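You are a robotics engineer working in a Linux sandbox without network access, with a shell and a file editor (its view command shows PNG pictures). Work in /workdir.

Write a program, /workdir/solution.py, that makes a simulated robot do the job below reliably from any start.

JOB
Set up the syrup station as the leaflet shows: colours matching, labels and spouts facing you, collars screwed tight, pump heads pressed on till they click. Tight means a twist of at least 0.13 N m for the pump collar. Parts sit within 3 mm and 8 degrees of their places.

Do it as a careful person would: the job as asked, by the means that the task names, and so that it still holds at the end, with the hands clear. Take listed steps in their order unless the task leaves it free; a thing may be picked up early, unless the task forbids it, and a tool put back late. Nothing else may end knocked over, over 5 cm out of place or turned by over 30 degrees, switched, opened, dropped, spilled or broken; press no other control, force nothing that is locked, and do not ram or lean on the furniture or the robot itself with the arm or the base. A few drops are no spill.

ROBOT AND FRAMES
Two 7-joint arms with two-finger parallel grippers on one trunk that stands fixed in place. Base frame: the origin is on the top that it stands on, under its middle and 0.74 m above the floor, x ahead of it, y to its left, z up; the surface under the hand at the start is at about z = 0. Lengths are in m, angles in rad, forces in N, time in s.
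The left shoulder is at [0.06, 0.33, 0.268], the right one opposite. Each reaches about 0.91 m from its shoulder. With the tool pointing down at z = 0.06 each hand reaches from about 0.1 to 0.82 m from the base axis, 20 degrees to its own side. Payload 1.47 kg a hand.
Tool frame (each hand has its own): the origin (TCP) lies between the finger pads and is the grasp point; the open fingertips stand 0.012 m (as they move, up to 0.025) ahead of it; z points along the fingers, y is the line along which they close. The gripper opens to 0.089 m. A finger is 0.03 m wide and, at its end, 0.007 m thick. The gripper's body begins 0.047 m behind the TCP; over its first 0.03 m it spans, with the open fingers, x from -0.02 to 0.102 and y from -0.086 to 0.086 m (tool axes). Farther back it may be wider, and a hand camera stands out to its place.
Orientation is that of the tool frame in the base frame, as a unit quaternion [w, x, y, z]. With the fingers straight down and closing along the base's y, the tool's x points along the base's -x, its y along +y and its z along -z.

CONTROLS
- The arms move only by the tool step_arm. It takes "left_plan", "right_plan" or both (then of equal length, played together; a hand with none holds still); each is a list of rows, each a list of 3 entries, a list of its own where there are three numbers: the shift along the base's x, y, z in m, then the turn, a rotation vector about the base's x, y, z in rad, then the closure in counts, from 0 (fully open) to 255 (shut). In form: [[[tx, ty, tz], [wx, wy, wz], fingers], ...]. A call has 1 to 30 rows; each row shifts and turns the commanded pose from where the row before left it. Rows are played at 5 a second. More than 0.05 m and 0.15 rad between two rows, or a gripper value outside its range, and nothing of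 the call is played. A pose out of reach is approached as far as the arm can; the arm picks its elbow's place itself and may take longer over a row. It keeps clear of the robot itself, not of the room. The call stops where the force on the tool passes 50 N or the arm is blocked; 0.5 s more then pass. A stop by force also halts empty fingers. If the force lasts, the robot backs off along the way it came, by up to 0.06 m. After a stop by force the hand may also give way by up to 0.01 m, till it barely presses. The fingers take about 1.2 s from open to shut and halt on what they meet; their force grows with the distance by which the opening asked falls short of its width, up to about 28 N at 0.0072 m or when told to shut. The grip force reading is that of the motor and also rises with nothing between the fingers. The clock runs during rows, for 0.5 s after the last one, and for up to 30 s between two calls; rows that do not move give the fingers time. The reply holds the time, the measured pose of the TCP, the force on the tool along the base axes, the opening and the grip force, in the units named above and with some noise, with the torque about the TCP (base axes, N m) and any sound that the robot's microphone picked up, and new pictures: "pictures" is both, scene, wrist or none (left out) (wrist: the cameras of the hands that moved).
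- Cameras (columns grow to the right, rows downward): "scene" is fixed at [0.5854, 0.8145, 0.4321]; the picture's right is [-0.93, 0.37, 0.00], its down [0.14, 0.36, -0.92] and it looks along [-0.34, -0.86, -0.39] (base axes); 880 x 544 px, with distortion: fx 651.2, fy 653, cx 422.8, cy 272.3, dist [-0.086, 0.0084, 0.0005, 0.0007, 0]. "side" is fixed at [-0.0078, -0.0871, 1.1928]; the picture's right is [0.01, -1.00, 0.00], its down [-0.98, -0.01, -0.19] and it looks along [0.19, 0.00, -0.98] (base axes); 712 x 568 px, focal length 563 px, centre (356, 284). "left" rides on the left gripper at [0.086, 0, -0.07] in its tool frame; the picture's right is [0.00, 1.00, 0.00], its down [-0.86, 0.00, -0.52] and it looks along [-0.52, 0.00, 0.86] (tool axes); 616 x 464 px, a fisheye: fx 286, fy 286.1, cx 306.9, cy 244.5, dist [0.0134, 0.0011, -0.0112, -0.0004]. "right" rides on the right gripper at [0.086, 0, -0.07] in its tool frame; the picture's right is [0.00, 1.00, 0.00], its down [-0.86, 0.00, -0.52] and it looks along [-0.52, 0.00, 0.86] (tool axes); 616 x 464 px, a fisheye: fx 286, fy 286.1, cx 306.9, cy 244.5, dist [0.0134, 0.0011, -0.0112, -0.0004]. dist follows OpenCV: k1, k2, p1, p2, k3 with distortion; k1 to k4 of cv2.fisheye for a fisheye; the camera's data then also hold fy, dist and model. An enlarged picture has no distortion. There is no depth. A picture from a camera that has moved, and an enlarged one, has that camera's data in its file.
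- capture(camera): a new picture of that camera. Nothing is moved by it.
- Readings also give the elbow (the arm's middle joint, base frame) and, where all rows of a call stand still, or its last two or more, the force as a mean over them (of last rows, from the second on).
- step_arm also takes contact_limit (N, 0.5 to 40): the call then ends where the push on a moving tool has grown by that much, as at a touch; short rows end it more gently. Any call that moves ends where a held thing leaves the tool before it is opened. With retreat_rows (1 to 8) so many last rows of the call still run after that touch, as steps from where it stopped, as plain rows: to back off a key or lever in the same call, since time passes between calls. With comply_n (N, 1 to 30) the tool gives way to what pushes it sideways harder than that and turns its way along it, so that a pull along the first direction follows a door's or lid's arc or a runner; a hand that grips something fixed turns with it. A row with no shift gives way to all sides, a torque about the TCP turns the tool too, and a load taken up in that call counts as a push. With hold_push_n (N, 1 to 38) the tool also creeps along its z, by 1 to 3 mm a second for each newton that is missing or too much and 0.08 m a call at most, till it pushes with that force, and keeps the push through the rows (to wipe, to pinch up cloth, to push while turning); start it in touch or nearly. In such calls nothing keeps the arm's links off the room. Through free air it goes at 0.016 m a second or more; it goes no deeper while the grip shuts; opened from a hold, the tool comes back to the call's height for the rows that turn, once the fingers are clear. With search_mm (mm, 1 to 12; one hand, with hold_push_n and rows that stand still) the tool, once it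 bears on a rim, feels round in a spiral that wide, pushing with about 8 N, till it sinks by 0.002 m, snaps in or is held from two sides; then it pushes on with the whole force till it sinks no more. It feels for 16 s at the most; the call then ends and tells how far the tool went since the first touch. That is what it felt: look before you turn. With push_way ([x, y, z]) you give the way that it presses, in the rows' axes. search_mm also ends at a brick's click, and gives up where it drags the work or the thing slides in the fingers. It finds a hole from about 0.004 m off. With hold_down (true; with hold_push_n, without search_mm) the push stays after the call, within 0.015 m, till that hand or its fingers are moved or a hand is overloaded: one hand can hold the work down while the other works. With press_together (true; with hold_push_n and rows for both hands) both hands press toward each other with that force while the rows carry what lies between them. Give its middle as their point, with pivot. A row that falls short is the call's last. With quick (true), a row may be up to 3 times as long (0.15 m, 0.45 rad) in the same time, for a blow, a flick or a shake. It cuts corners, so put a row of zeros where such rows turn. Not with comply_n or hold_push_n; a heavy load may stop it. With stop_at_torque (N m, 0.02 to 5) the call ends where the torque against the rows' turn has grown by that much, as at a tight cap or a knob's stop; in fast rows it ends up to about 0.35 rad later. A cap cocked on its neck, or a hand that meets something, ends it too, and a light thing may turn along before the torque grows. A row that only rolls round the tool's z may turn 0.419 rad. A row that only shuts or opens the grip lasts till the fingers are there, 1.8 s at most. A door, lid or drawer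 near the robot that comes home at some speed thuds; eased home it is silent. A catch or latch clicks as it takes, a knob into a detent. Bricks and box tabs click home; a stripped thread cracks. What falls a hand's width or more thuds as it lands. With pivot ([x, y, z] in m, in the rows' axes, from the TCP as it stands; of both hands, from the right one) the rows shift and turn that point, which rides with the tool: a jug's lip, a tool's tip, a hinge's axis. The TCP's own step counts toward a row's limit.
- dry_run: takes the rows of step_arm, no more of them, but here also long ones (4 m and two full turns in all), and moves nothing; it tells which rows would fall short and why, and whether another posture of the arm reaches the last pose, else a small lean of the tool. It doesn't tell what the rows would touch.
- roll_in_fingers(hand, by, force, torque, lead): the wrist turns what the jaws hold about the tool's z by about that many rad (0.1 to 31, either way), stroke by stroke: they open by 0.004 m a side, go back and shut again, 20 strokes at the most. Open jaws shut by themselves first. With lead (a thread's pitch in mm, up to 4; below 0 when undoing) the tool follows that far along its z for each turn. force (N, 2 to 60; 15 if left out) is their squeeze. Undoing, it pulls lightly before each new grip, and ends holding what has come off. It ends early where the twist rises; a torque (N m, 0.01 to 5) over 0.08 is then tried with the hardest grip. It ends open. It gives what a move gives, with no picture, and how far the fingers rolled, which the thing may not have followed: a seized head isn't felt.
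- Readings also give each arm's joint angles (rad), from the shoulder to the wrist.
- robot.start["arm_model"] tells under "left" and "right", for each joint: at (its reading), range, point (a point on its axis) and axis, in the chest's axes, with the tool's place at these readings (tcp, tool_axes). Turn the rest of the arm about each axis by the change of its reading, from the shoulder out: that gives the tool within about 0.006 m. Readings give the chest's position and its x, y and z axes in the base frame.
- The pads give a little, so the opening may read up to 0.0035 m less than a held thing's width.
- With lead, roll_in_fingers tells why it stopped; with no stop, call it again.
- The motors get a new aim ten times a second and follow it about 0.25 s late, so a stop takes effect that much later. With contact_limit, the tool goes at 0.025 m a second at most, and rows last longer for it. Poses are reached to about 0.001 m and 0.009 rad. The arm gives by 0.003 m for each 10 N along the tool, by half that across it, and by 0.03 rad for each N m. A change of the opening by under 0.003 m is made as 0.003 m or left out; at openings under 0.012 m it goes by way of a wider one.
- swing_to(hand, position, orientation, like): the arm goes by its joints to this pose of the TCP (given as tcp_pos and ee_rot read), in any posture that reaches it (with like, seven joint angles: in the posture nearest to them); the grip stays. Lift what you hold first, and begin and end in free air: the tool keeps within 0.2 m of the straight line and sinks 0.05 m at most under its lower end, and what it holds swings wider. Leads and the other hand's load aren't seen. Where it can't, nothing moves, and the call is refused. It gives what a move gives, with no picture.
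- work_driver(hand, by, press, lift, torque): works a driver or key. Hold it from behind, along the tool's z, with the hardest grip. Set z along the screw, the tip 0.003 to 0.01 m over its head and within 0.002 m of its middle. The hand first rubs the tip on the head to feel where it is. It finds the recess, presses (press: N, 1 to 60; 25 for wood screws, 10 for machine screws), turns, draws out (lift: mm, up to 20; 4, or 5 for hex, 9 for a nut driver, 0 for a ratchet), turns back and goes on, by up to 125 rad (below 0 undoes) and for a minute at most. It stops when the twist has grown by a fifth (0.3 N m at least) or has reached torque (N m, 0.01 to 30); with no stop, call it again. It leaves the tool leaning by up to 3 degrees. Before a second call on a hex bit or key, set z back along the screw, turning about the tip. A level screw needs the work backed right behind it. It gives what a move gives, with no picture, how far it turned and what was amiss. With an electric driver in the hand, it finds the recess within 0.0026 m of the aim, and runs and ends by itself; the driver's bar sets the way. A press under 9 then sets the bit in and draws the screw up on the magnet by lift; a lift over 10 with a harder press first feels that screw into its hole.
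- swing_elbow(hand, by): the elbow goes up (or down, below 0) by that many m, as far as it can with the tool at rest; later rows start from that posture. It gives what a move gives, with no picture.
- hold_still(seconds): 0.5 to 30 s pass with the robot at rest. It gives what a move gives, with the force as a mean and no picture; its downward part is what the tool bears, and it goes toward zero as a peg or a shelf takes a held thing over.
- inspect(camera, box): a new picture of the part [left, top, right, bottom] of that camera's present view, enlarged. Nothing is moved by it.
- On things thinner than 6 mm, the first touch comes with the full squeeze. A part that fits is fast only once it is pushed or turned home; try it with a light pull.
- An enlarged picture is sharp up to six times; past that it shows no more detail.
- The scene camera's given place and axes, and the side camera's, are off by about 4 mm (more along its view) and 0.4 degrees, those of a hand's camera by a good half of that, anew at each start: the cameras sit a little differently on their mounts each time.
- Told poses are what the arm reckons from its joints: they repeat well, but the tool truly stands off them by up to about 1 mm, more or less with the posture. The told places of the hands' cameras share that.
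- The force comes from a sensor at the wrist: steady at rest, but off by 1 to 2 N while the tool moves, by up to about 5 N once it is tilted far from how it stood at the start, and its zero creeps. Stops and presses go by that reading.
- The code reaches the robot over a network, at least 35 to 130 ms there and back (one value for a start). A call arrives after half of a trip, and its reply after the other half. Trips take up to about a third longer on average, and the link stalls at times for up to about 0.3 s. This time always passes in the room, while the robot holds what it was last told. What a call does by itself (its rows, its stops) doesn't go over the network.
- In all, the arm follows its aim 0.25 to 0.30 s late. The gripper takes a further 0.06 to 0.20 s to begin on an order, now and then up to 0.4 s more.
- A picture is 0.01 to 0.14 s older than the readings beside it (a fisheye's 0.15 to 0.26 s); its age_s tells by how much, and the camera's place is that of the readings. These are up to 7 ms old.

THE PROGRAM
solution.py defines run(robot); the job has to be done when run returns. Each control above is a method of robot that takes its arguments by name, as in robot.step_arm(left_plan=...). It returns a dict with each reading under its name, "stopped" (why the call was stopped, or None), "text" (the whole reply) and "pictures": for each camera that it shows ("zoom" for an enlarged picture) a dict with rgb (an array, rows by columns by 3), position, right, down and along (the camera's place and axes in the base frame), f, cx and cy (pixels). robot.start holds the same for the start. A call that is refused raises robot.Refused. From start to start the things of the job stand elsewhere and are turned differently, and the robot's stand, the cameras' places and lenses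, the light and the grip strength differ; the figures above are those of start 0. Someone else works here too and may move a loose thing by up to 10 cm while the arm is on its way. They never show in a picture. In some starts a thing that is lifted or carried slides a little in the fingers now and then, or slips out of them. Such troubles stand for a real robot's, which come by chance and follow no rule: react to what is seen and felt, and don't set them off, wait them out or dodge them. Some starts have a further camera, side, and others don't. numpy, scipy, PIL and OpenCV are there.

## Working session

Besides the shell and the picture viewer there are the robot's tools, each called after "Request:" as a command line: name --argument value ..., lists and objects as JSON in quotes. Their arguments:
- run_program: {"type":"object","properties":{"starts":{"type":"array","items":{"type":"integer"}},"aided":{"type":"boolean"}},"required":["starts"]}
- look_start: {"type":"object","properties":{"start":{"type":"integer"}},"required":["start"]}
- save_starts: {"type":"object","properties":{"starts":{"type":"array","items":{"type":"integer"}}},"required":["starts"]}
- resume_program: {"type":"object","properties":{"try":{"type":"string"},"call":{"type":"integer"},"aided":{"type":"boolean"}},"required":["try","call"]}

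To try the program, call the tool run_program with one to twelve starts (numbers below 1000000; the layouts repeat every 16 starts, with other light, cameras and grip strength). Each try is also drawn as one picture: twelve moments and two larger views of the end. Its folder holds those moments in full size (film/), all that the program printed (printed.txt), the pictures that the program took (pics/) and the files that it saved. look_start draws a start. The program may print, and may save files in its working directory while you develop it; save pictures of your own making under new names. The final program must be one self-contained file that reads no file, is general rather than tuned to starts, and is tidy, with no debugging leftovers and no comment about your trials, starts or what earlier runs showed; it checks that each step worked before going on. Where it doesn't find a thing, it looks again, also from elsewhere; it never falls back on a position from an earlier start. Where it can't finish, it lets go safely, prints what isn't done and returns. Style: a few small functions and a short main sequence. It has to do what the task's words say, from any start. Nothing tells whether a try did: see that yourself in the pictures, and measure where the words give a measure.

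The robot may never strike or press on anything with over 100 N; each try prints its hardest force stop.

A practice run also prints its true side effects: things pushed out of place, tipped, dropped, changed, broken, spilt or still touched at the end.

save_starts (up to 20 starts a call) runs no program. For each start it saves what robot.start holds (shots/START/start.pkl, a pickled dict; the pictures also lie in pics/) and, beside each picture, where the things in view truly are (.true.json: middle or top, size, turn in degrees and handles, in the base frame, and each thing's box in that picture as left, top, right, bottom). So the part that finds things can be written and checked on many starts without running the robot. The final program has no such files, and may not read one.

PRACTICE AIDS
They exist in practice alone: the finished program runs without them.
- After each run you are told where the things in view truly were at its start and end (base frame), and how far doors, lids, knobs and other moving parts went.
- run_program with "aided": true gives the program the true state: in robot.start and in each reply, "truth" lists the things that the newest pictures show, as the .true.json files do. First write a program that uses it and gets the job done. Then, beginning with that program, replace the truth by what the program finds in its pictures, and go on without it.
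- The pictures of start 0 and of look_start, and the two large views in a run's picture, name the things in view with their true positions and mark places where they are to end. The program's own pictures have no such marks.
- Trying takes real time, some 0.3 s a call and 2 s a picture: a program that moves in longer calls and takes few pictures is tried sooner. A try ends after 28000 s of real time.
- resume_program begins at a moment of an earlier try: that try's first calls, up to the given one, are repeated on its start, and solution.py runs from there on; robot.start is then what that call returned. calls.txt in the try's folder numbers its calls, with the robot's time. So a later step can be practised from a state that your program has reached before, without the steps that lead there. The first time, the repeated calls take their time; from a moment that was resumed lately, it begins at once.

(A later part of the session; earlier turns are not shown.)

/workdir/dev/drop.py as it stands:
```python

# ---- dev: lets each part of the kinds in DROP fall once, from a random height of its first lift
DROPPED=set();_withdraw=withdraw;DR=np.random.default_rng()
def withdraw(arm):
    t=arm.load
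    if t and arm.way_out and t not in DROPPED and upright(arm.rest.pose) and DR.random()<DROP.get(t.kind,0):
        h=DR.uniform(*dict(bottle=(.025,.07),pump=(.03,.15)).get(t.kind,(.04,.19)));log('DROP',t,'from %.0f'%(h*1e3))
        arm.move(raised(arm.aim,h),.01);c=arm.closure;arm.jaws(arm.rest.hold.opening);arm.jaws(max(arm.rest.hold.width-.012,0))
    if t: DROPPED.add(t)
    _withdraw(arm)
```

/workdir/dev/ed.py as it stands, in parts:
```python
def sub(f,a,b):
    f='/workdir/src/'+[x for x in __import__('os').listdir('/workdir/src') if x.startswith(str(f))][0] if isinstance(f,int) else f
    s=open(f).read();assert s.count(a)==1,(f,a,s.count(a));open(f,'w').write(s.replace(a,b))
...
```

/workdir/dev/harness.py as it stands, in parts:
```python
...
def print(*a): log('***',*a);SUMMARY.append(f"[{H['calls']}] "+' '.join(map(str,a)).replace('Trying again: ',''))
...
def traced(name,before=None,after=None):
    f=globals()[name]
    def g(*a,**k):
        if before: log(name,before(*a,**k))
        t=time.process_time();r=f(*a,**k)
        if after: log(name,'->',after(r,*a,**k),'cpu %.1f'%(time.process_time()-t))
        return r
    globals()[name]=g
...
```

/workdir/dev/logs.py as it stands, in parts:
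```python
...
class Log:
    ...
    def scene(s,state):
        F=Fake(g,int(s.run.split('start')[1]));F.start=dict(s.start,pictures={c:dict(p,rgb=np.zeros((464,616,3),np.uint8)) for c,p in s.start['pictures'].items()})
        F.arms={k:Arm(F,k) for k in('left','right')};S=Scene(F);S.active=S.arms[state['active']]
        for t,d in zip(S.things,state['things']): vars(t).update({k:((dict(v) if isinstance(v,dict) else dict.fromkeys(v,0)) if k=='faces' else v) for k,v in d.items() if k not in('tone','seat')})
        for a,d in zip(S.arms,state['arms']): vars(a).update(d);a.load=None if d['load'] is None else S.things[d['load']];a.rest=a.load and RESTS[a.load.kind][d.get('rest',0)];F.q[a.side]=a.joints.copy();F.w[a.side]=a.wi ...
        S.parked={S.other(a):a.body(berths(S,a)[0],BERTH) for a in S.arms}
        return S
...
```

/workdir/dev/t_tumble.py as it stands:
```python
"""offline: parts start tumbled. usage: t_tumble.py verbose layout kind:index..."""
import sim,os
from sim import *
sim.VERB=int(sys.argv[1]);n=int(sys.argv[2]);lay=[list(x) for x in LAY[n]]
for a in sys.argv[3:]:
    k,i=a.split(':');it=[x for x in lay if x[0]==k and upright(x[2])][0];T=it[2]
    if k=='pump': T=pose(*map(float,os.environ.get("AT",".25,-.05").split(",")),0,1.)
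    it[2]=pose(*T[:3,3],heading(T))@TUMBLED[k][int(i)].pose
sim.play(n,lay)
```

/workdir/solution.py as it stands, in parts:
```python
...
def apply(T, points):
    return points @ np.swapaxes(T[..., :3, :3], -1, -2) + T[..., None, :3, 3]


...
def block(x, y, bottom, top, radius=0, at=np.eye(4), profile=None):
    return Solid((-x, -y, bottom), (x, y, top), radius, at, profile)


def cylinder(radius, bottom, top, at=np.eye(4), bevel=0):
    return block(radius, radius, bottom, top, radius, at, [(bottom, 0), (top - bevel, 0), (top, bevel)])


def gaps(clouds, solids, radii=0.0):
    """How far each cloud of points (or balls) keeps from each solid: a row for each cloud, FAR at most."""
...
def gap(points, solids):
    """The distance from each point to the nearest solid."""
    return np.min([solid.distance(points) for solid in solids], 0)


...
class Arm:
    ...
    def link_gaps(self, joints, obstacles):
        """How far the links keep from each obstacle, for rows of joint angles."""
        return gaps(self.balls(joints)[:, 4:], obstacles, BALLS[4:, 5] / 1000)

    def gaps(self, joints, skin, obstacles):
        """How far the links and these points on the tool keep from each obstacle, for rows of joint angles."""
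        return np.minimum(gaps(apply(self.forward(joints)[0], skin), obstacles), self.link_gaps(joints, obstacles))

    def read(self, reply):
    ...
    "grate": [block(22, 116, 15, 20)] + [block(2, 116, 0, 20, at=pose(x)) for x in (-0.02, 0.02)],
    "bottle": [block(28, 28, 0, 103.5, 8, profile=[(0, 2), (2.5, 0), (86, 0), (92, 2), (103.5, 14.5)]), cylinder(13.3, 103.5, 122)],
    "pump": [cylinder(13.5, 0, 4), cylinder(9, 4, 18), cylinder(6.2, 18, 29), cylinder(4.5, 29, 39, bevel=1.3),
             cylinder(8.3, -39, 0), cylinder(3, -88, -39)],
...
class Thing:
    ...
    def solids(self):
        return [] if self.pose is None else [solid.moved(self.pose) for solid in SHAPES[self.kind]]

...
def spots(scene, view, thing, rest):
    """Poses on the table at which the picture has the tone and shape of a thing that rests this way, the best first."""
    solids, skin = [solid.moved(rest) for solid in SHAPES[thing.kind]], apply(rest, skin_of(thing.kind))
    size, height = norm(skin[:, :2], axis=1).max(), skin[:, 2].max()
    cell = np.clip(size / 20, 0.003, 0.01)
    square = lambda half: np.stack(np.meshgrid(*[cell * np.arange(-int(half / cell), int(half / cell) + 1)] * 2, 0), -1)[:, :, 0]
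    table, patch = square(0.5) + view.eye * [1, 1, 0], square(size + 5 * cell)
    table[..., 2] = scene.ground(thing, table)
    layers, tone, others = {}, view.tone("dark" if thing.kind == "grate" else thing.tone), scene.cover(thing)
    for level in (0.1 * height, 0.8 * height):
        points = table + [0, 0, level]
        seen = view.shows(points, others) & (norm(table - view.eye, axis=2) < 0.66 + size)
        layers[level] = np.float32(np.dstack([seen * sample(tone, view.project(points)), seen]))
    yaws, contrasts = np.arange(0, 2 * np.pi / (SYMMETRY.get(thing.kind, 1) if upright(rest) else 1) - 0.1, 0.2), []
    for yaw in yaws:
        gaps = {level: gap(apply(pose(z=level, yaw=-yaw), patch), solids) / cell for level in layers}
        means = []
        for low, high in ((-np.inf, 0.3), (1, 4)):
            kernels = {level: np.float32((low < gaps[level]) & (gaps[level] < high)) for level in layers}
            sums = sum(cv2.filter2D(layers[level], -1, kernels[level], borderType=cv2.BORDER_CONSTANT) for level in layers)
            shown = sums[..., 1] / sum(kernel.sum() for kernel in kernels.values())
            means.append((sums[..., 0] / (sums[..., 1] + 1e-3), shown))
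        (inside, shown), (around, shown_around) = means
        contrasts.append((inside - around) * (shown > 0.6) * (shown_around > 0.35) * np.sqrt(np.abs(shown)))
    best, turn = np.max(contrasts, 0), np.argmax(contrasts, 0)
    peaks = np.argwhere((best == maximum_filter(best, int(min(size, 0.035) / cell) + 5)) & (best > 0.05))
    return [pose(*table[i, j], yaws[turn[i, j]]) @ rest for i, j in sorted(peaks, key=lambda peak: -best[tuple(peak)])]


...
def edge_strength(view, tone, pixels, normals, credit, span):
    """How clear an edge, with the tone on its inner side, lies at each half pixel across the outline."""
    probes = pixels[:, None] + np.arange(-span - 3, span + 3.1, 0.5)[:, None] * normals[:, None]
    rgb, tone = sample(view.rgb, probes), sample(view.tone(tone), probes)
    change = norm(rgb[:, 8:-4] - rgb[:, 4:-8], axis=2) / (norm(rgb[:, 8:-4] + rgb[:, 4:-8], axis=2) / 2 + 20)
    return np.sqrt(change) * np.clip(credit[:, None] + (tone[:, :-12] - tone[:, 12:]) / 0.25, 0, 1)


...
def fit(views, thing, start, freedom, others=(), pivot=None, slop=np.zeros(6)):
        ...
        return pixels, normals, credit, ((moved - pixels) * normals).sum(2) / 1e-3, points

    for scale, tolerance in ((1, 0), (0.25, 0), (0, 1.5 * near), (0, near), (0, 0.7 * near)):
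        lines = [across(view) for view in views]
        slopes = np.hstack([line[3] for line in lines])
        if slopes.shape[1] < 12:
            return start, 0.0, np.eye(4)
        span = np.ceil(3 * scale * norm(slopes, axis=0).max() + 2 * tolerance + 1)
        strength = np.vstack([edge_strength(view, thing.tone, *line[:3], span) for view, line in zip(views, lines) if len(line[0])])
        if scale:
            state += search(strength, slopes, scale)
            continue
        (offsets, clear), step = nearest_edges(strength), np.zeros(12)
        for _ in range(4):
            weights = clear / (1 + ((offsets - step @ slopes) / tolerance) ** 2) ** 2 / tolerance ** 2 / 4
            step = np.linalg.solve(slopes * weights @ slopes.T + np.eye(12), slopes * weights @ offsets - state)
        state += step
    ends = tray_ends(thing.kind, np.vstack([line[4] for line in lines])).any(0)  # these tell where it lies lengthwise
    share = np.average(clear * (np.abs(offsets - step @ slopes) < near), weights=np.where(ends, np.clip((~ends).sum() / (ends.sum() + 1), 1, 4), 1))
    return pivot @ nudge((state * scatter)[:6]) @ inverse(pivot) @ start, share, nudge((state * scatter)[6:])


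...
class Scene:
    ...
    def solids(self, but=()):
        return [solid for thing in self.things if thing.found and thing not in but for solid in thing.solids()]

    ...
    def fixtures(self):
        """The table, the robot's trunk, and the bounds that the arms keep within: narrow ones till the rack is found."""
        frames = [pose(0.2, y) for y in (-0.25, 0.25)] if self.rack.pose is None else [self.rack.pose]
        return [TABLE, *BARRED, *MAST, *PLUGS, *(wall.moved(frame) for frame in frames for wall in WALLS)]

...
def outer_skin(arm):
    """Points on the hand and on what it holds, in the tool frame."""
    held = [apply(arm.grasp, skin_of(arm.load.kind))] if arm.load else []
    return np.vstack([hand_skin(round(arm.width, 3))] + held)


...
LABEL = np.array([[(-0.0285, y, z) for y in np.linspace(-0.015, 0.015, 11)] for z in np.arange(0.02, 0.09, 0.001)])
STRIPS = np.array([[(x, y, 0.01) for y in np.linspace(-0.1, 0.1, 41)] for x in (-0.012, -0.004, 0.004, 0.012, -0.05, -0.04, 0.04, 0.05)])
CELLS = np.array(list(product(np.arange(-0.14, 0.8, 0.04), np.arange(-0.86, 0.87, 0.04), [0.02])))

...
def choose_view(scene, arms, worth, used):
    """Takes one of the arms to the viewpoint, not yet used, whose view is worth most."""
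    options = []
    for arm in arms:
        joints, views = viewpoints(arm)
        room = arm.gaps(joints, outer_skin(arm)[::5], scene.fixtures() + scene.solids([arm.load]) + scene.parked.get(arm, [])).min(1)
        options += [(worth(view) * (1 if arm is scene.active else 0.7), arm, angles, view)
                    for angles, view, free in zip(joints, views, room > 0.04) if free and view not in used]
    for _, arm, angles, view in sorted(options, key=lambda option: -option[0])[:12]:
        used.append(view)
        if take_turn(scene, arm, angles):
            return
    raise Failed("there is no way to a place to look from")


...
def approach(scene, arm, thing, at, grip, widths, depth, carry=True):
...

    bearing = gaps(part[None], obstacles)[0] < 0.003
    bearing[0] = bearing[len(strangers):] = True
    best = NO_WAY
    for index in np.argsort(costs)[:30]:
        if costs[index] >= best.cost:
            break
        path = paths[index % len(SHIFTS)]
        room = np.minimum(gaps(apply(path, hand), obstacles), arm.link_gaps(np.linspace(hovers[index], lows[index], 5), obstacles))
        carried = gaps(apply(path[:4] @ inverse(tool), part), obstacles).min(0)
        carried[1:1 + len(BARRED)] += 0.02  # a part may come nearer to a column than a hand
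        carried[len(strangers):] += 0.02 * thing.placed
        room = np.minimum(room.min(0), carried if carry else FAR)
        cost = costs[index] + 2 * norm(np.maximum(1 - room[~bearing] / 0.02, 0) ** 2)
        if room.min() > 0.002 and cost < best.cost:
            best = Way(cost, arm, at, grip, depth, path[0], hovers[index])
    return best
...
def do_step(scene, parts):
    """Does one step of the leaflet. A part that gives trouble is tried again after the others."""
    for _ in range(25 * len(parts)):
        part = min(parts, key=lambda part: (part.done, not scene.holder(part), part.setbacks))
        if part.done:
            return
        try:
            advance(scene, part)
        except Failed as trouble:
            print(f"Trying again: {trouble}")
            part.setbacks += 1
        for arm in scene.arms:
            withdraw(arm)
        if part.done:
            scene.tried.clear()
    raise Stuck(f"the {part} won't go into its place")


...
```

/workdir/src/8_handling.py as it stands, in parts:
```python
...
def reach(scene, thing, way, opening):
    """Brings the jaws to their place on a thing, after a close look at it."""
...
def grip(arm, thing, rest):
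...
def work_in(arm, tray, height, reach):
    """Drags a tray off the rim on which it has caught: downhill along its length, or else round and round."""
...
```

```bash
. /workdir/dev/env; cd /workdir; cat src/8_*.py
```

```text
# ---------------------------------------------------------------- handling

def go_over(scene, thing, way, opening=None):
    """Takes the hand to the top of its way down, and checks that the rest of the way is in reach and clear."""
    if way.cost == np.inf:
        scene.tried.clear()
        if not scene.holder(thing):
            scene.doubt(thing)
        raise Failed(f"there is no room to handle the {thing}")
    arm, tool = way.arm, way.at @ way.grip
    scene.tried.append((arm, tool))
    if opening is not None:
        arm.jaws(opening)
    if not take_turn(scene, arm, way.joints):
        raise Failed(f"there is no way to the {thing}")
    rows = arm.rows_between(arm.aim, raised(tool, way.depth), 0.03) + arm.rows_between(raised(tool, way.depth), tool, 0.03)
    if "every row is in reach" not in scene.robot.dry_run(**{f"{arm.side}_plan": rows})["text"]:
        raise Failed(f"the {arm.side} hand can't get down to the {thing}")
    scene.tried.pop()
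    view = photograph(scene, arm)
    if arm.load and measure_load(scene, arm, view) and misfit(inverse(arm.grasp), way.grip, 0.008, 0.08):
        raise Failed(f"the {thing} has slid between the jaws")
    review(scene, arm, view)
    scene.tried.append((arm, tool))
    arm.way_out = way


def lower(arm, target, step=0.005):
    if not arm.move(target, step, contact_limit=6):
        raise Failed(f"the {arm.side} hand was stopped on its way down")


def holding(arm):
    return abs(arm.width - arm.rest.hold.width) < min(0.005, 0.6 * arm.rest.hold.width)


def notice_loss(arm):
    """Takes note of a part that is no longer between the jaws."""
    if arm.load and not holding(arm):
        print(f"The {arm.load} has slipped out of the jaws.")
        arm.load.found, arm.load.upset = False, True
        arm.load.setbacks += 1
        let_go(arm, arm.rest.hold.opening)


def withdraw(arm):
    """Goes back up to free air, the way that the hand came down."""
    way, arm.way_out = arm.way_out, None
    notice_loss(arm)
    for _ in range(2 if way else 0):
        rise = max((way.at @ way.grip)[2, 3] + way.depth - arm.aim[2, 3], 0)
        arrived = arm.move(raised(arm.aim, rise), 0.01) and arm.move(way.hover, 0.025)
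        notice_loss(arm)
        if arrived:
            return


def reach(scene, thing, way, opening):
    """Brings the jaws to their place on a thing, after a close look at it."""
    arm, landmark = way.arm, thing.landmark()
    go_over(scene, thing, way, opening)
    lower(arm, raised(way.at @ way.grip, way.depth))
    if not (there := locate(scene, arm, photograph(scene, arm), landmark, landmark.pose, FLAT / 2)):
        scene.doubt(landmark)
    if not there or misfit(thing.pose, way.at, 0.012, 0.2):
        raise Failed(f"the {thing} is not where it was")
    lower(arm, raised(thing.pose @ way.grip, way.depth))
    lower(arm, raised(thing.pose @ way.grip, 0.012))
    lower(arm, thing.pose @ way.grip, 0.003)


def square_up(arm):
    """Turns the jaws till they lie flat on a bottle's faces. Askew, they close less far."""
    hold, way, before = HOLDS["bottle"], 1, np.inf
    for _ in range(4):
        askew = (arm.width - hold.width) / 0.035
        if not 0.025 < askew < 0.4:
            return
        way, before = way if askew < before else -way, askew
        arm.jaws(hold.opening)
        arm.move(arm.aim @ arm.grasp @ pose(yaw=way * min(askew, 0.15)) @ inverse(arm.grasp), 0.01)
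        arm.jaws(hold.width - 0.012)


def grip(arm, thing, rest):
    arm.load, arm.rest, arm.patience = thing, rest, thing.setbacks + 2
    arm.grasp = arm.first_grasp = inverse(arm.aim) @ thing.pose
    arm.jaws(max(rest.hold.width - 0.012, 0))
    if thing.kind == "bottle" and upright(thing.pose):
        square_up(arm)
    if not holding(arm):
        let_go(arm, rest.hold.opening)
        raise Failed(f"the jaws missed the {thing}")


def let_go(arm, opening):
    arm.load = None
    arm.jaws(opening)


def pick(scene, thing):
    way, rest = way_to_pick(scene, thing, thing.pose), rest_of(thing.kind, thing.pose)
    if way.cost == np.inf and not thing.placed and (thing.kind not in ("bottle", "pump") or lying(thing.pose)):
        return shove(scene, thing)
    reach(scene, thing, way, rest.hold.opening)
    grip(way.arm, thing, rest)
    thing.placed = False


def shove(scene, thing):
    """Shoves a part that is hemmed in to where it has more room."""
    way, shift = way_to_shove(scene, thing)
    reach(scene, thing, way, 0)
    way.arm.move(pose(*shift) @ way.arm.aim, 0.003, contact_limit=4)
    way.arm.move(pose(*-0.1 * shift) @ way.arm.aim, 0.003)
    way.arm.way_out = way._replace(hover=pose(*0.5 * shift) @ way.hover)
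    thing.pose, thing.found, thing.placed, thing.upset = pose(*0.7 * shift) @ thing.pose, False, False, True


def hand_over(scene, giver):
    """Passes a part that was not upright to the other hand, which takes it with the usual grip."""
    thing, taker = giver.load, scene.other(giver)
    rest, usual = RESTS[thing.kind][0], counter_grip(thing.kind, inverse(giver.first_grasp), giver.rest.hold.width)
    if usual is None or thing.setbacks > giver.patience:
        return set_down(scene, giver)
    give, take = meeting(scene, giver, usual)
    taker.jaws(rest.hold.opening)
    if not (take_turn(scene, giver, give) and travel(scene, taker, take)):
        raise Failed(f"the hands can't meet to turn the {thing} over")
    measure_load(scene, giver, photograph(scene, giver))
    ready, target = taker.aim, thing.pose @ usual
    try:
        lower(taker, target @ pose(z=-0.03))
        lower(taker, target, 0.003)
        grip(taker, thing, rest)
        let_go(giver, giver.rest.hold.release)
        giver.move(giver.aim @ pose(z=-0.06), 0.005)
    finally:
        taker.move(ready, 0.005)
    scene.active = giver


def set_down(scene, arm):
    """Puts the held part down out of its place."""
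    thing, way = arm.load, way_to_set_down(scene, arm)
    go_over(scene, thing, way)
    lower(arm, raised(way.at @ inverse(arm.grasp), way.depth))
    lower(arm, raised(way.at @ inverse(arm.grasp), 0.006))
    arm.move(raised(way.at @ inverse(arm.grasp), -0.002), 0.0015, contact_limit=5)
    let_go(arm, arm.rest.hold.release)
    thing.pose, thing.found = way.at, thing.setbacks <= arm.patience and not thing.faces


def line_up(scene, way):
    """Lines the held part up over its place, both seen in one picture. Gives the tool pose that seats it."""
    arm, thing, landmark = way.arm, way.arm.load, way.arm.load.base.landmark()
    offset, target = inverse(thing.goal()) @ way.at, way.at @ inverse(arm.grasp)
    for _ in range(3):
        lower(arm, raised(target, way.depth))
        view = photograph(scene, arm)
        if not measure_load(scene, arm, view):
            raise Failed(f"the {thing} can't be made out between the jaws")
        if not locate(scene, arm, view, landmark, landmark.pose, FLAT / 3):
            scene.doubt(landmark)
            raise Failed(f"the {landmark} can't be made out under the {thing}")
        lag = pose(*(arm.aim - arm.tool)[:2, 3])
        target = lag @ thing.goal() @ offset @ inverse(arm.grasp)
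        if not misfit(raised(target, way.depth), arm.aim, 0.002, 0.03):
            break
    lower(arm, raised(target, way.depth))
    return target


def seat(arm, target):
    """Lowers the held part till the tool is at the target; where it meets a rim, it feels for the way in."""
    kind = arm.load.kind
    lower(arm, raised(target, ENTRY[kind] + 0.005))
    arm.move(raised(target, -0.002), 0.003 if kind == "pump" else 0.002, contact_limit=6)
    high = lambda: arm.tool[2, 3] > target[2, 3] + (-0.001 if kind == "head" else 0.003)
    for options in ({"rows": 6}, {"search_mm": 4}):
        if high():
            arm.push(14 if kind == "head" else 7, **options)
    if high() or arm.tool[2, 3] < target[2, 3] - 0.0065:
        raise Failed(f"the {arm.load} did not go into its place")


def slide_in(arm, target):
    """Dips the further end of a tray into its place and slides it up to the wall there, so that the other end will fall in.

    The grate is then laid on the pan's back rim and drawn forward off it.
    """
    tray, end, grate = target @ arm.grasp, -np.sign(inverse(arm.grasp)[1, 3]), arm.load.kind == "grate"
    along, back = end * tray[:3, 1], arm.load.goal()[:3, 0]
    dipped = tray @ pose(0, -0.016 * end, 0.005 * grate, roll=-0.055 * end) @ inverse(arm.grasp)
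    lower(arm, raised(dipped, 0.012))
    arm.move(dipped, 0.002, contact_limit=6)
    if arm.tool[2, 3] > dipped[2, 3] + 0.004:
        raise Failed(f"the {arm.load} did not go into its place")
    arm.move(pose(*0.03 * along) @ arm.aim, 0.0006, contact_limit=3.5)
    if grate:
        slid = (arm.aim - dipped)[:3, 3] @ along - 0.016
        arm.move(pose(*slid * along) @ raised(target, -0.002), 0.0015, contact_limit=6)
        arm.move(pose(*-0.0048 * back - 0.0018 * along) @ arm.aim, 0.001)


def put(scene, arm):
    """Puts the held part in its place, or else down where it can be looked at and taken with a better grip."""
    thing = arm.load
    if thing.setbacks:
        measure_load(scene, arm, photograph(scene, arm))
    way = way_in(scene, arm, thing, inverse(arm.grasp))
    if thing.kind != "pump" and (way.cost > DETOUR + 1 or thing.setbacks > arm.patience or thing.faces) or way.cost == np.inf:
        return set_down(scene, arm)
    go_over(scene, thing, way)
    (slide_in if thing.kind in TRAYS else seat)(arm, line_up(scene, way))
    let_go(arm, HOLDS[thing.kind].release)
    thing.pose, thing.placed = thing.loose(), True
    if thing.kind == "bottle":
        thing.faces = dict(zip(FACES, (0.2, 0, 0, 0)))
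    if thing.kind not in TRAYS:
        check(scene, arm, thing)


def check(scene, arm, thing):
    """Makes sure by a picture from above that a part is at its place."""
    withdraw(arm)
    if not locate(scene, arm, photograph(scene, arm), thing, thing.pose, FLAT / 4) or not thing.is_seat(thing.pose):
        thing.found = thing.placed = scene.rack.found = False
        thing.upset = True
        raise Failed(f"the {thing} does not sit right")


def poise(scene, thing):
    """Brings the shut fingertips to just above the middle of a part that is in its place. Gives the arm."""
    way = way_to_work(scene, thing, Hold(0, 0, 0, TOPS[thing.kind] + 0.016))
    reach(scene, thing, way, 0)
    return way.arm


def proud(arm, thing):
    """How far a part stands above its place, felt with the shut fingertips."""
    level = thing.goal()[2, 3] + TOPS[thing.kind] + fingertip(0)
    arm.move(raised(arm.aim, level - 0.004 - arm.aim[2, 3]), 0.001, contact_limit=4)
    return arm.tool[2, 3] - level


def feel_over(scene, tray):
    """Feels which way up a tray has fallen: when it is upright, a pan's middle is low and a grate's high."""
    tray.upset, way = False, way_to_work(scene, tray, Hold(0, 0, 0, 0.03))
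    reach(scene, tray, way, 0)
    way.arm.move(raised(way.arm.aim, -0.021), 0.001, contact_limit=4)
    high = way.arm.tool[2, 3] - fingertip(0) > 0.012
    if upright(tray.pose) != (high == (tray.kind == "grate")):
        tray.pose = tray.pose @ TUMBLED[tray.kind][0].pose


def feel(arm, tray, offset=np.zeros(3)):
    """How far a tray stands above its place at this offset from under the fingertips."""
    above = arm.aim
    arm.move(pose(*offset) @ above, 0.005, contact_limit=6)
    height = proud(arm, tray)
    arm.move(raised(arm.aim, above[2, 3] - arm.aim[2, 3]), 0.005)
    arm.move(above, 0.005, contact_limit=6)
    return height


def work_in(arm, tray, height, reach):
    """Drags a tray off the rim on which it has caught: downhill along its length, or else round and round."""
    above, along = arm.aim, tray.pose[:3, 1]
    along = along * np.sign(-along[1] * tray.pose[1, 3])  # away from the nearer column
    rise = feel(arm, tray, 0.06 * along) - height
    proud(arm, tray)
    if 0.0008 < abs(rise) < 0.006:
        arm.push(5, 4)
        arm.push(5, 8, -0.001 * np.sign(rise) * along)
    else:
        arm.push(6, search_mm=reach)
    arm.move(raised(arm.aim, 0.008), 0.004)
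    arm.move(above, 0.005)


def bed_in(scene, tray):
    """Feels whether a tray lies flat in its place. If not, works it in, or else takes it up again."""
    tray.pose = tray.goal()
    arm, across = poise(scene, tray), 0.014 * tray.pose[:3, 0]
    for reach in (3, 4, 5, 6, None):
        if (height := feel(arm, tray)) < 0.0015 or not reach:
            break
        work_in(arm, tray, height, reach)
    if height < -0.003:
        tray.found = tray.placed = False
        raise Failed(f"the {tray} is not in its place")
    if height >= 0.0015:
        tray.pose = raised(tray.pose, HOLDS[tray.kind].spare)
    elif tray.kind == "grate" and 0.0007 < abs(rise := feel(arm, tray, across) - feel(arm, tray, -across)) < 0.004:
        tray.pose = tray.pose @ pose(0.007 * np.sign(rise), 0, 0.006)  # it stands astride of the pan's wall
    else:
        return
    print(f"The {tray} does not lie flat.")
    withdraw(arm)
    pick(scene, tray)


def screw(scene, collar):
    """Screws a collar down till it is tight."""
    way = way_to_work(scene, collar, HOLDS["collar"])
    reach(scene, collar, way, HOLDS["collar"].opening)
    arm = way.arm
    reply = arm.read(scene.robot.roll_in_fingers(hand=arm.side, by=20, force=15, torque=0.2, lead=1000 * LEAD))
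    arm.aim = arm.tool
    arm.jaws(HOLDS["collar"].opening)
    left = collar.pose[2, 3] - collar.goal()[2, 3] - LEAD * reply["fingers rolled"] / (2 * np.pi)
    collar.pose = raised(collar.pose, collar.goal()[2, 3] + max(left, 0) - collar.pose[2, 3])
    if "rose to the torque" not in str(reply["stopped"]) or left > 0.0005:
        raise Failed("a collar is not tight yet")


def align(scene, head):
    """Turns a head, where it sits, so that its spout comes round to the front."""
    way = way_to_work(scene, head, HOLDS["head"])
    reach(scene, head, way, HOLDS["head"].opening)
    arm, askew = way.arm, np.clip(heading(inverse(head.goal()) @ head.pose), -0.3, 0.3)
    grip(arm, head, RESTS["head"][0])
    arm.move(head.pose @ pose(yaw=-askew) @ inverse(arm.grasp), 0.01, stop_at_torque=0.5)
    let_go(arm, HOLDS["head"].release)
    check(scene, arm, head)


def press(scene, head):
    """Presses a head, harder and harder, till it clicks."""
    arm = poise(scene, head)
    above = arm.aim
    if proud(arm, head) > 0.002:
        for force in (12, 20, 26, 32, 38, 38):
            if "heard" in arm.push(force, 8, comply_n=1.5):
                break
        arm.move(raised(arm.aim, 0.045), 0.005)
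        arm.aim = arm.tool  # the arm has sprung back
        arm.move(above, 0.005)
    height = proud(arm, head)
    head.pose = raised(head.pose, head.goal()[2, 3] + height - head.pose[2, 3])
    if height > 0.002:
        raise Failed(f"the {head} did not click")
    check(scene, arm, head)
```

```bash
. /workdir/dev/env; cd /workdir; cat dev/build.sh; cat dev/ed.py; awk 'length>130 {print FILENAME": "FNR": "length}' src/*.py; sed -n 1,40p dev/sim.py; cat dev/harness.py
```

```text
#!/bin/sh
cd /workdir && cat src/[0-9]*.py "$@" > solution.py && python -c "import ast;ast.parse(open('solution.py').read())" && wc -l solution.py
def sub(f,a,b):
    f='/workdir/src/'+[x for x in __import__('os').listdir('/workdir/src') if x.startswith(str(f))][0] if isinstance(f,int) else f
    s=open(f).read();assert s.count(a)==1,(f,a,s.count(a));open(f,'w').write(s.replace(a,b))
def between(f,a,b,new):
    f='/workdir/src/'+[x for x in __import__('os').listdir('/workdir/src') if x.startswith(str(f))][0] if isinstance(f,int) else f
    s=open(f).read();i=s.index(a);j=s.index(b,i+1) if b else len(s);open(f,'w').write(s[:i]+new+s[j:])
src/3_things.py: 17: 132
src/4_view.py: 187: 132
src/4_view.py: 197: 148
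src/6_finding.py: 19: 137
src/6_finding.py: 192: 133
src/7_plan.py: 65: 131
"""offline end-to-end run: kinematic fake + vision stubbed by truth. usage: sim.py verbose layouts..."""
from fake import *
import time,builtins
np.set_printoptions(precision=2,suppress=True,linewidth=200)
g=module();G=type('G',(),{})();vars(G).update(g);globals().update({k:v for k,v in g.items() if not k.startswith('__')})
LAY=pickle.load(open('/workdir/dev/layouts.pkl','rb'))
class World(Fake):
    def __init__(s,n,lay=None):
        super().__init__(g,n);s.items=[[k,c,T.copy()] for k,c,T in lay or LAY[n]];s.held={};s.widths={};s.clock=0
        cs=iter(COLOURS)
        for it in s.items:
            if it[0]=='head': it[1]=next(cs)
    def tool(s,n): return s.arms[n].forward(s.q[n][None])[0][0]
    def reply(s,**k):
        for n,(it,grasp) in s.held.items(): it[2]=s.tool(n)@grasp
        return super().reply(**k)
    def swing_to(s,hand,position,orientation,like):
        s.clock+=2+np.abs(np.array(like)-s.q[hand]).max();return super().swing_to(hand,position,orientation,like)
    def step_arm(s,**k):
        extra={};n=[n for n in s.arms if n+'_plan' in k][0];T=s.tool(n);c=k[n+'_plan'][0][2]
        under=[it for it in s.items if it[0] in TOPS and norm(it[2][:2,3]-T[:2,3])<.01 and s.w[n]<.002 and n not in s.held]
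        top=max([it[2][2,3]+TOPS[it[0]]+.025 for it in under],default=-1)
        if 'search_mm' in k: k={n+'_plan':[[[0,0,-.003],[0,0,0],c]]}
        elif 'hold_push_n' in k:
            for it in under: it[2][2,3]=.1595;extra=dict(heard='snap')
            k={n+'_plan':[[[0,0,.1595+.0525-T[2,3]],[0,0,0],c]]}
        elif T[2,3]+sum(r[0][2] for r in k[n+'_plan'])<top: k={n+'_plan':[[[0,0,top-T[2,3]],[0,0,0],c]]};extra=dict(stopped='touch')
        super().step_arm(**k)
        for n in s.arms:
            if n+'_plan' not in k: continue
            rows=k[n+'_plan'];s.clock+=.8+sum(max(.2,norm(r[0])/.025*('contact_limit' in k)) for r in rows);T=s.tool(n)
            if n in s.held:
                it=s.held[n][0];w=s.widths[n]
                if s.w[n]>w:
                    del s.held[n];rest=rest_of(it[0],it[2]).pose;hs=np.array(dict(pan=[0,.01],grate=[0,.014],pump=[.1,.132],collar=[0,.127],head=[0,.163]).get(it[0],[0,.01]))
                    if not s.held: it[2][2,3]=hs[np.abs(hs-it[2][2,3]).argmin()] if upright(rest) else rest[2,3]
                    seat=[x[2] for x in s.items if x[0]=='rack'][0]@RECESS@pose(z=.004*(it[0]=='grate'))
                    if it[0] in TRAYS and norm(seat[:3,3]-it[2][:3,3])<.02: it[2]=seat
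                else: s.w[n]=w
            elif not np.any(rows[0][0]) and not np.any(rows[0][1]):


# ======================================================== DEV HARNESS
import pickle, time, hashlib, traceback, base64, sys
np.set_printoptions(precision=1, suppress=True, linewidth=200)
KIND={'syrup rack':'rack','pump stand':'stand','leaflet':'leaflet','drip pan':'pan','drip grate':'grate','syrup pump':'pump','pump collar':'collar','pump head':'head'}
H=dict(calls=0,time=0,truth=[],fits=[],states={},scene=None,events=[])
def true_pose(t):
    k=KIND.get(t['name'],'bottle');T=pose(*t['centre'][:2],t['foot_top_z'][0],np.radians(t['yaw']+90))
    if k=='head': T=T@pose(0.0225)
    if k=='pump': T=T@pose(z=0.088)
    return k,T
_print=print;LOG=open('log.txt','w');SUMMARY=[]
def log(*a): _print(f"[{H['calls']} {H['time']:.0f}s]",*a,file=LOG,flush=True)
def print(*a): log('***',*a);SUMMARY.append(f"[{H['calls']}] "+' '.join(map(str,a)).replace('Trying again: ',''))
def off_truth(thing,T):
    c=[(norm(U[:3,3]-T[:3,3]),U,t) for t in H['truth'] for k,U in [true_pose(t)] if k==thing.kind]
    if not c: return 'no truth'
    d,U,t=min(c,key=lambda x:x[0]);n=SYMMETRY.get(thing.kind,1);a=(heading(T)-heading(U)+np.pi/n)%(2*np.pi/n)-np.pi/n
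    return f"err {(T-U)[:3,3]*1e3} "+(f"{np.degrees(a):.1f}deg " if n<12 else '')+(f"tilt {t['tilt']}" if t['tilt'] else '')+(' !!' if d>.003 and thing.kind!='leaflet' else '')
class Proxy:
    def __init__(s,r,start): s._r=r;s.start=start;s.Refused=r.Refused
    def __getattr__(s,name):
        f=getattr(s._r,name)
        def call(**k):
            H['calls']+=1
            try: r=f(**k)
            except s._r.Refused as e: H['calls']-=1;log('REFUSED',name,str(e)[:200],np.array(k.get('like',0))*10,np.array(k.get('position',0))*1e3);raise
            H['time']=r.get('time',H['time'])
            if 'hold_push_n' in k or name=='roll_in_fingers': log('PUSH',k.get('hold_push_n'),k.get('search_mm'),[np.array(r[a+'_tcp_pos'])*1e3 for a in('left','right') if a+'_plan' in k],[x for x in r['text'].split('\n') if not x.startswith(('left_','right_','chest','time'))],[np.array(r[a+'_contact_force']) for a in('left','right') if a+'_plan' in k])
            if name=='swing_to' and (dev:=np.abs(np.array(r[k['hand']+'_joint angles'])-k['like']).max())>.15: log('SWING off by %.2f'%dev)
            if name=='capture' and 'truth' in r: H['truth']=r['truth']
            if r.get('stopped') or 'heard' in r or 'out of reach' in r['text'] or name=='dry_run' and 'every row' not in r['text']:
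                log(name,'stopped:',str(r.get('stopped')).replace('the force on the tool changed by as much as was asked','touch').split(';')[0],'heard:',r.get('heard'),[np.array(r[a+'_contact_force']) for a in('left','right') if a+'_plan' in k and a+'_contact_force' in r],r['text'][:300] if name=='dry_run' or 'out of reach' in r['text'] else '')
            return r
        return call
def flat_solids(ss): return [(s.low,s.high,s.radius,s.at,s.profile) for s in ss]
def flat_view(v): return dict(pic={k:x for k,x in v.picture.items() if k!='rgb'},key=hashlib.md5(np.ascontiguousarray(v.picture['rgb']).tobytes()).hexdigest(),camera=v.camera,mount=v.mount,blinds=flat_solids(v.blinds))
_fit=fit
def fit(views,thing,start,freedom,others=(),pivot=None,slop=np.zeros(6)):
    r=_fit(views,thing,start,freedom,others,pivot,slop);who=[sys._getframe(i).f_code.co_name for i in range(1,7)]
    H['fits'].append(dict(call=H['calls'],who=who,kind=thing.kind,colour=thing.colour,placed=thing.placed,views=[flat_view(v) for v in views],start=start,freedom=freedom,others=flat_solids(others),pivot=pivot,slop=slop,result=r,truth=H['truth']))
    H['last']=r
    return r
_photograph=photograph
def photograph(scene,arm):
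    v=_photograph(scene,arm);H['events'].append(dict(call=H['calls'],view=flat_view(v),truth=H['truth'],who=sys._getframe(1).f_code.co_name,state=state_of(scene)));return v
_match=match
def match(*a,**k):
    H['match']=_match(*a,**k);return H['match']
_trace_spout=trace_spout
def trace_spout(*a,**k):
    H['match']=_trace_spout(*a,**k);return H['match']
_locate=locate
def locate(scene,arm,view,thing,T,*a,**k):
    ok=_locate(scene,arm,view,thing,T,*a,**k);U,share=H['match'][:2]
    log(' ',sys._getframe(1).f_code.co_name,'locate',arm.side[0],thing,'ok' if ok else 'NO',f'{share:.2f} at',U[:3,3]*1e3,'moved',(U-T)[:3,3]*1e3,off_truth(thing,U));return ok
_measure_load=measure_load
def measure_load(scene,arm,view,*a,**k):
    G=arm.grasp
    try: return _measure_load(scene,arm,view,*a,**k)
    finally:
        U=arm.load.pose;log('  load',arm.load,' '.join('%.2f'%f['result'][1] for f in H['fits'] if f['call']==H['calls'] and 'measure_load' in f['who'][:3]),'shift',(arm.grasp-G)[:3,3]*1e3,'turn',np.degrees(Rotation.from_matrix(arm.grasp[:3,:3]@G[:3,:3].T).as_rotvec()),'width %.1f'%(arm.width*1e3),off_truth(arm.load,U))
def traced(name,before=None,after=None):
    f=globals()[name]
    def g(*a,**k):
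        if before: log(name,before(*a,**k))
        t=time.process_time();r=f(*a,**k)
        if after: log(name,'->',after(r,*a,**k),'cpu %.1f'%(time.process_time()-t))
        return r
    globals()[name]=g
def way_text(w):
    if w.cost==np.inf: return 'NONE'
    T=w.at@w.grip;return f"{w.arm.side[0]} c{w.cost:.1f} pitch{np.degrees(np.arccos(min(1,-T[2,2]))):.0f} sw{w.joints[2]:.1f} sh{norm(w.hover[:2,3]-T[:2,3])*100:.0f} at {T[:3,3]*1e3}"
def state_of(S):
    ix=lambda t:None if t is None else S.things.index(t)
    return dict(things=[{k:(dict(v) if k=='faces' else v.copy() if isinstance(v,np.ndarray) else v) for k,v in vars(t).items() if k not in('base',)} for t in S.things],active=S.arms.index(S.active),
                arms=[dict(load=ix(a.load),**{k:getattr(a,k) for k in('closure','grasp','first_grasp','aim','mount','mount_error','tool','joints','width','patience')},rest=[r is a.rest for r in RESTS[a.load.kind]].index(True) if a.load else 0) for a in S.arms])
_advance=advance
def advance(scene,part):
    H['scene']=scene;H['states'][H['calls']]=state_of(scene);log('==== advance',part,scene.things.index(part),'cpu %.0f'%time.process_time(),'rss',H.get('rss'))
    dump()
    if STOP and STOP(scene,part) or H['time']>LIMIT: raise KeyboardInterrupt
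    return _advance(scene,part)
traced('go_over',lambda S,t,w,*a,**k:f'{t} {way_text(w)}')
traced('choose_view',None,lambda r,S,*a,**k:f'{S.active.side} {S.active.tool[:3,3]*1e3} yaw {np.degrees(heading(S.active.tool)):.0f}')
traced('calibrate',None,lambda r,S,a:f"{a.side} share {H['last'][1]:.2f} mount {a.mount_error[:3,3]*1e3} {Rotation.from_matrix(a.mount_error[:3,:3]).as_rotvec()*1e3} rack {off_truth(S.rack,S.rack.pose)}")
traced('read_label',None,lambda r,S,a,v,b:f"{b} faces {[round(float(x),2) for x in b.faces.values()]} "+(str([round(np.degrees(heading(inverse(true_pose(t)[1])@b.pose))) for t in H['truth'] if 'bottle' in t['name'] and norm(np.array(t['centre'][:2])-b.pose[:2,3])<.02]) if not b.faces else ''))
traced('grip',None,lambda r,a,t,x:f'width {a.width*1e3:.1f}')
traced('proud',None,lambda r,a,t:f'{t} {r*1e3:.1f} force {a.force}')
traced('slide_in',None,lambda r,a,T:f"tool-target {(a.tool-T)[:3,3]*1e3} force {a.force}")
traced('seat',None,lambda r,a,T:f"tool-target {(a.tool-T)[:3,3]*1e3} force {a.force}")
STOP=None;RESUME=None;LIMIT=3600
def dump():
    import resource
    with open('log.pkl','ab') as f: pickle.dump(dict(fits=H['fits'],events=H['events'],states=H['states'],start=H['keep']),f)
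    H.update(fits=[],events=[],states={},rss=resource.getrusage(0).ru_maxrss//1024)
_run=run
def run(robot):
    start=robot.start
    if RESUME:
        saved=pickle.loads(base64.b64decode(RESUME));start=dict(saved['start'],**{k:v for k,v in robot.start.items() if k!='pictures'});H['calls']=saved['call']
    P=Proxy(robot,start);H['truth']=start.get('truth',[])
    keep={k:v for k,v in start.items() if k!='pictures'};keep['pictures']={c:dict(p,rgb=np.zeros_like(p['rgb'])[:,:,:0]) for c,p in start['pictures'].items() if c in('left','right')}
    H['keep']=keep
    try:
        if not RESUME: return _run(P)
        S=Scene(P);st=saved['state'];S.active=S.arms[st['active']]
        for t,d in zip(S.things,st['things']): vars(t).update({k:v for k,v in d.items() if k not in('tone','seat')})
        for a,d in zip(S.arms,st['arms']): vars(a).update(d);a.load=None if d['load'] is None else S.things[d['load']];a.rest=a.load and RESTS[a.load.kind][d['rest']]
        S.parked={S.other(a):a.body(berths(S,a)[0],BERTH) for a in S.arms}
        try:
            for parts in S.steps: do_step(S,parts)
        except Stuck as e: print('Stopped:',e)
        finish(S);print('left',[str(p) for ps in S.steps for p in ps if not p.done])
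    except KeyboardInterrupt: log('stop asked')
    except Exception: print(traceback.format_exc()[-1200:])
    finally:
        dump();log('end cpu %.0f'%time.process_time());_print(' | '.join(dict((x.split('] ',1)[1],x) for x in SUMMARY).values())[-600:])
```

```bash
. /workdir/dev/env; cd /workdir; cp -r src bak/src_041; python - <<'E'
import sys,re;sys.path.insert(0,'dev')
from ed import *
# names that shadowed functions
s=open('src/8_handling.py').read()
s=s.replace('def reach(scene, thing','def descend(scene, thing').replace('    reach(scene, ','    descend(scene, ')
s=s.replace('def grip(arm, thing','def clamp(arm, thing').replace('    grip(way.arm','    clamp(way.arm').replace('    grip(taker','    clamp(taker').replace('    grip(arm, head','    clamp(arm, head')
s=s.replace('def work_in(arm, tray, height, reach)','def work_in(arm, tray, height, spiral)').replace('search_mm=reach','search_mm=spiral').replace('for reach in (3, 4, 5, 6, None)','for spiral in (3, 4, 5, 6, None)').replace('or not reach:','or not spiral:').replace('work_in(arm, tray, height, reach)','work_in(arm, tray, height, spiral)')
open('src/8_handling.py','w').write(s)
sub('dev/harness.py',"traced('grip'","traced('clamp'")
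sub(4,"gaps = {level: gap(","apart = {level: gap(")
sub(4,"np.float32((low < gaps[level]) & (gaps[level] < high))","np.float32((low < apart[level]) & (apart[level] < high))")
# long lines
sub(3,'''    "bottle": [block(28, 28, 0, 103.5, 8, profile=[(0, 2), (2.5, 0), (86, 0), (92, 2), (103.5, 14.5)]), cylinder(13.3, 103.5, 122)],''','''    "bottle": [block(28, 28, 0, 103.5, 8, profile=[(0, 2), (2.5, 0), (86, 0), (92, 2), (103.5, 14.5)]),
               cylinder(13.3, 103.5, 122)],''')
sub(4,'''        strength = np.vstack([edge_strength(view, thing.tone, *line[:3], span) for view, line in zip(views, lines) if len(line[0])])''','''        strength = np.vstack([edge_strength(view, thing.tone, *line[:3], span)
                              for view, line in zip(views, lines) if len(line[0])])''')
sub(4,'''    share = np.average(clear * (np.abs(offsets - step @ slopes) < near), weights=np.where(ends, np.clip((~ends).sum() / (ends.sum() + 1), 1, 4), 1))''','''    weights = np.where(ends, np.clip((~ends).sum() / (ends.sum() + 1), 1, 4), 1)
    share = np.average(clear * (np.abs(offsets - step @ slopes) < near), weights=weights)''')
sub(6,'''STRIPS = np.array([[(x, y, 0.01) for y in np.linspace(-0.1, 0.1, 41)] for x in (-0.012, -0.004, 0.004, 0.012, -0.05, -0.04, 0.04, 0.05)])''','''STRIPS = np.array([[(x, y, 0.01) for y in np.linspace(-0.1, 0.1, 41)]
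                   for x in (-0.012, -0.004, 0.004, 0.012, -0.05, -0.04, 0.04, 0.05)])''')
sub(6,'''        room = arm.gaps(joints, outer_skin(arm)[::5], scene.fixtures() + scene.solids([arm.load]) + scene.parked.get(arm, [])).min(1)''','''        obstacles = scene.fixtures() + scene.solids([arm.load]) + scene.parked.get(arm, [])
        room = arm.gaps(joints, outer_skin(arm)[::5], obstacles).min(1)''')
sub(7,'''        room = np.minimum(gaps(apply(path, hand), obstacles), arm.link_gaps(np.linspace(hovers[index], lows[index], 5), obstacles))''','''        postures = np.linspace(hovers[index], lows[index], 5)
        room = np.minimum(gaps(apply(path, hand), obstacles), arm.link_gaps(postures, obstacles))''')
sub(9,"        except Failed as trouble:\n            print(f\"Trying again","        except (Failed, scene.robot.Refused) as trouble:\n            print(f\"Trying again")
E
grep -n "reach(\|grip(" src/*.py | grep -v counter_grip; grep -rn "reach(\|[^_]grip(" dev/sim.py dev/fake.py dev/drop.py dev/misdrop.py dev/t_tumble.py; dev/build.sh; awk 'length>130' solution.py | wc -l
timeout 560 python dev/sim.py 0 13 11 2>&1 | tail -12
```

```text
1776 solution.py
0
13 cpu 52 calls 1124 sim 1286 | The syrup station is set up.
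11 cpu 102 calls 1131 sim 1322 | pan: l c5.5 p0 sw0.5 sh5 [0.07 0.08] | green head: r c5.2 p32 sw0.0 sh0 [ 0.09 -0.45] | The syrup station is set up.
```

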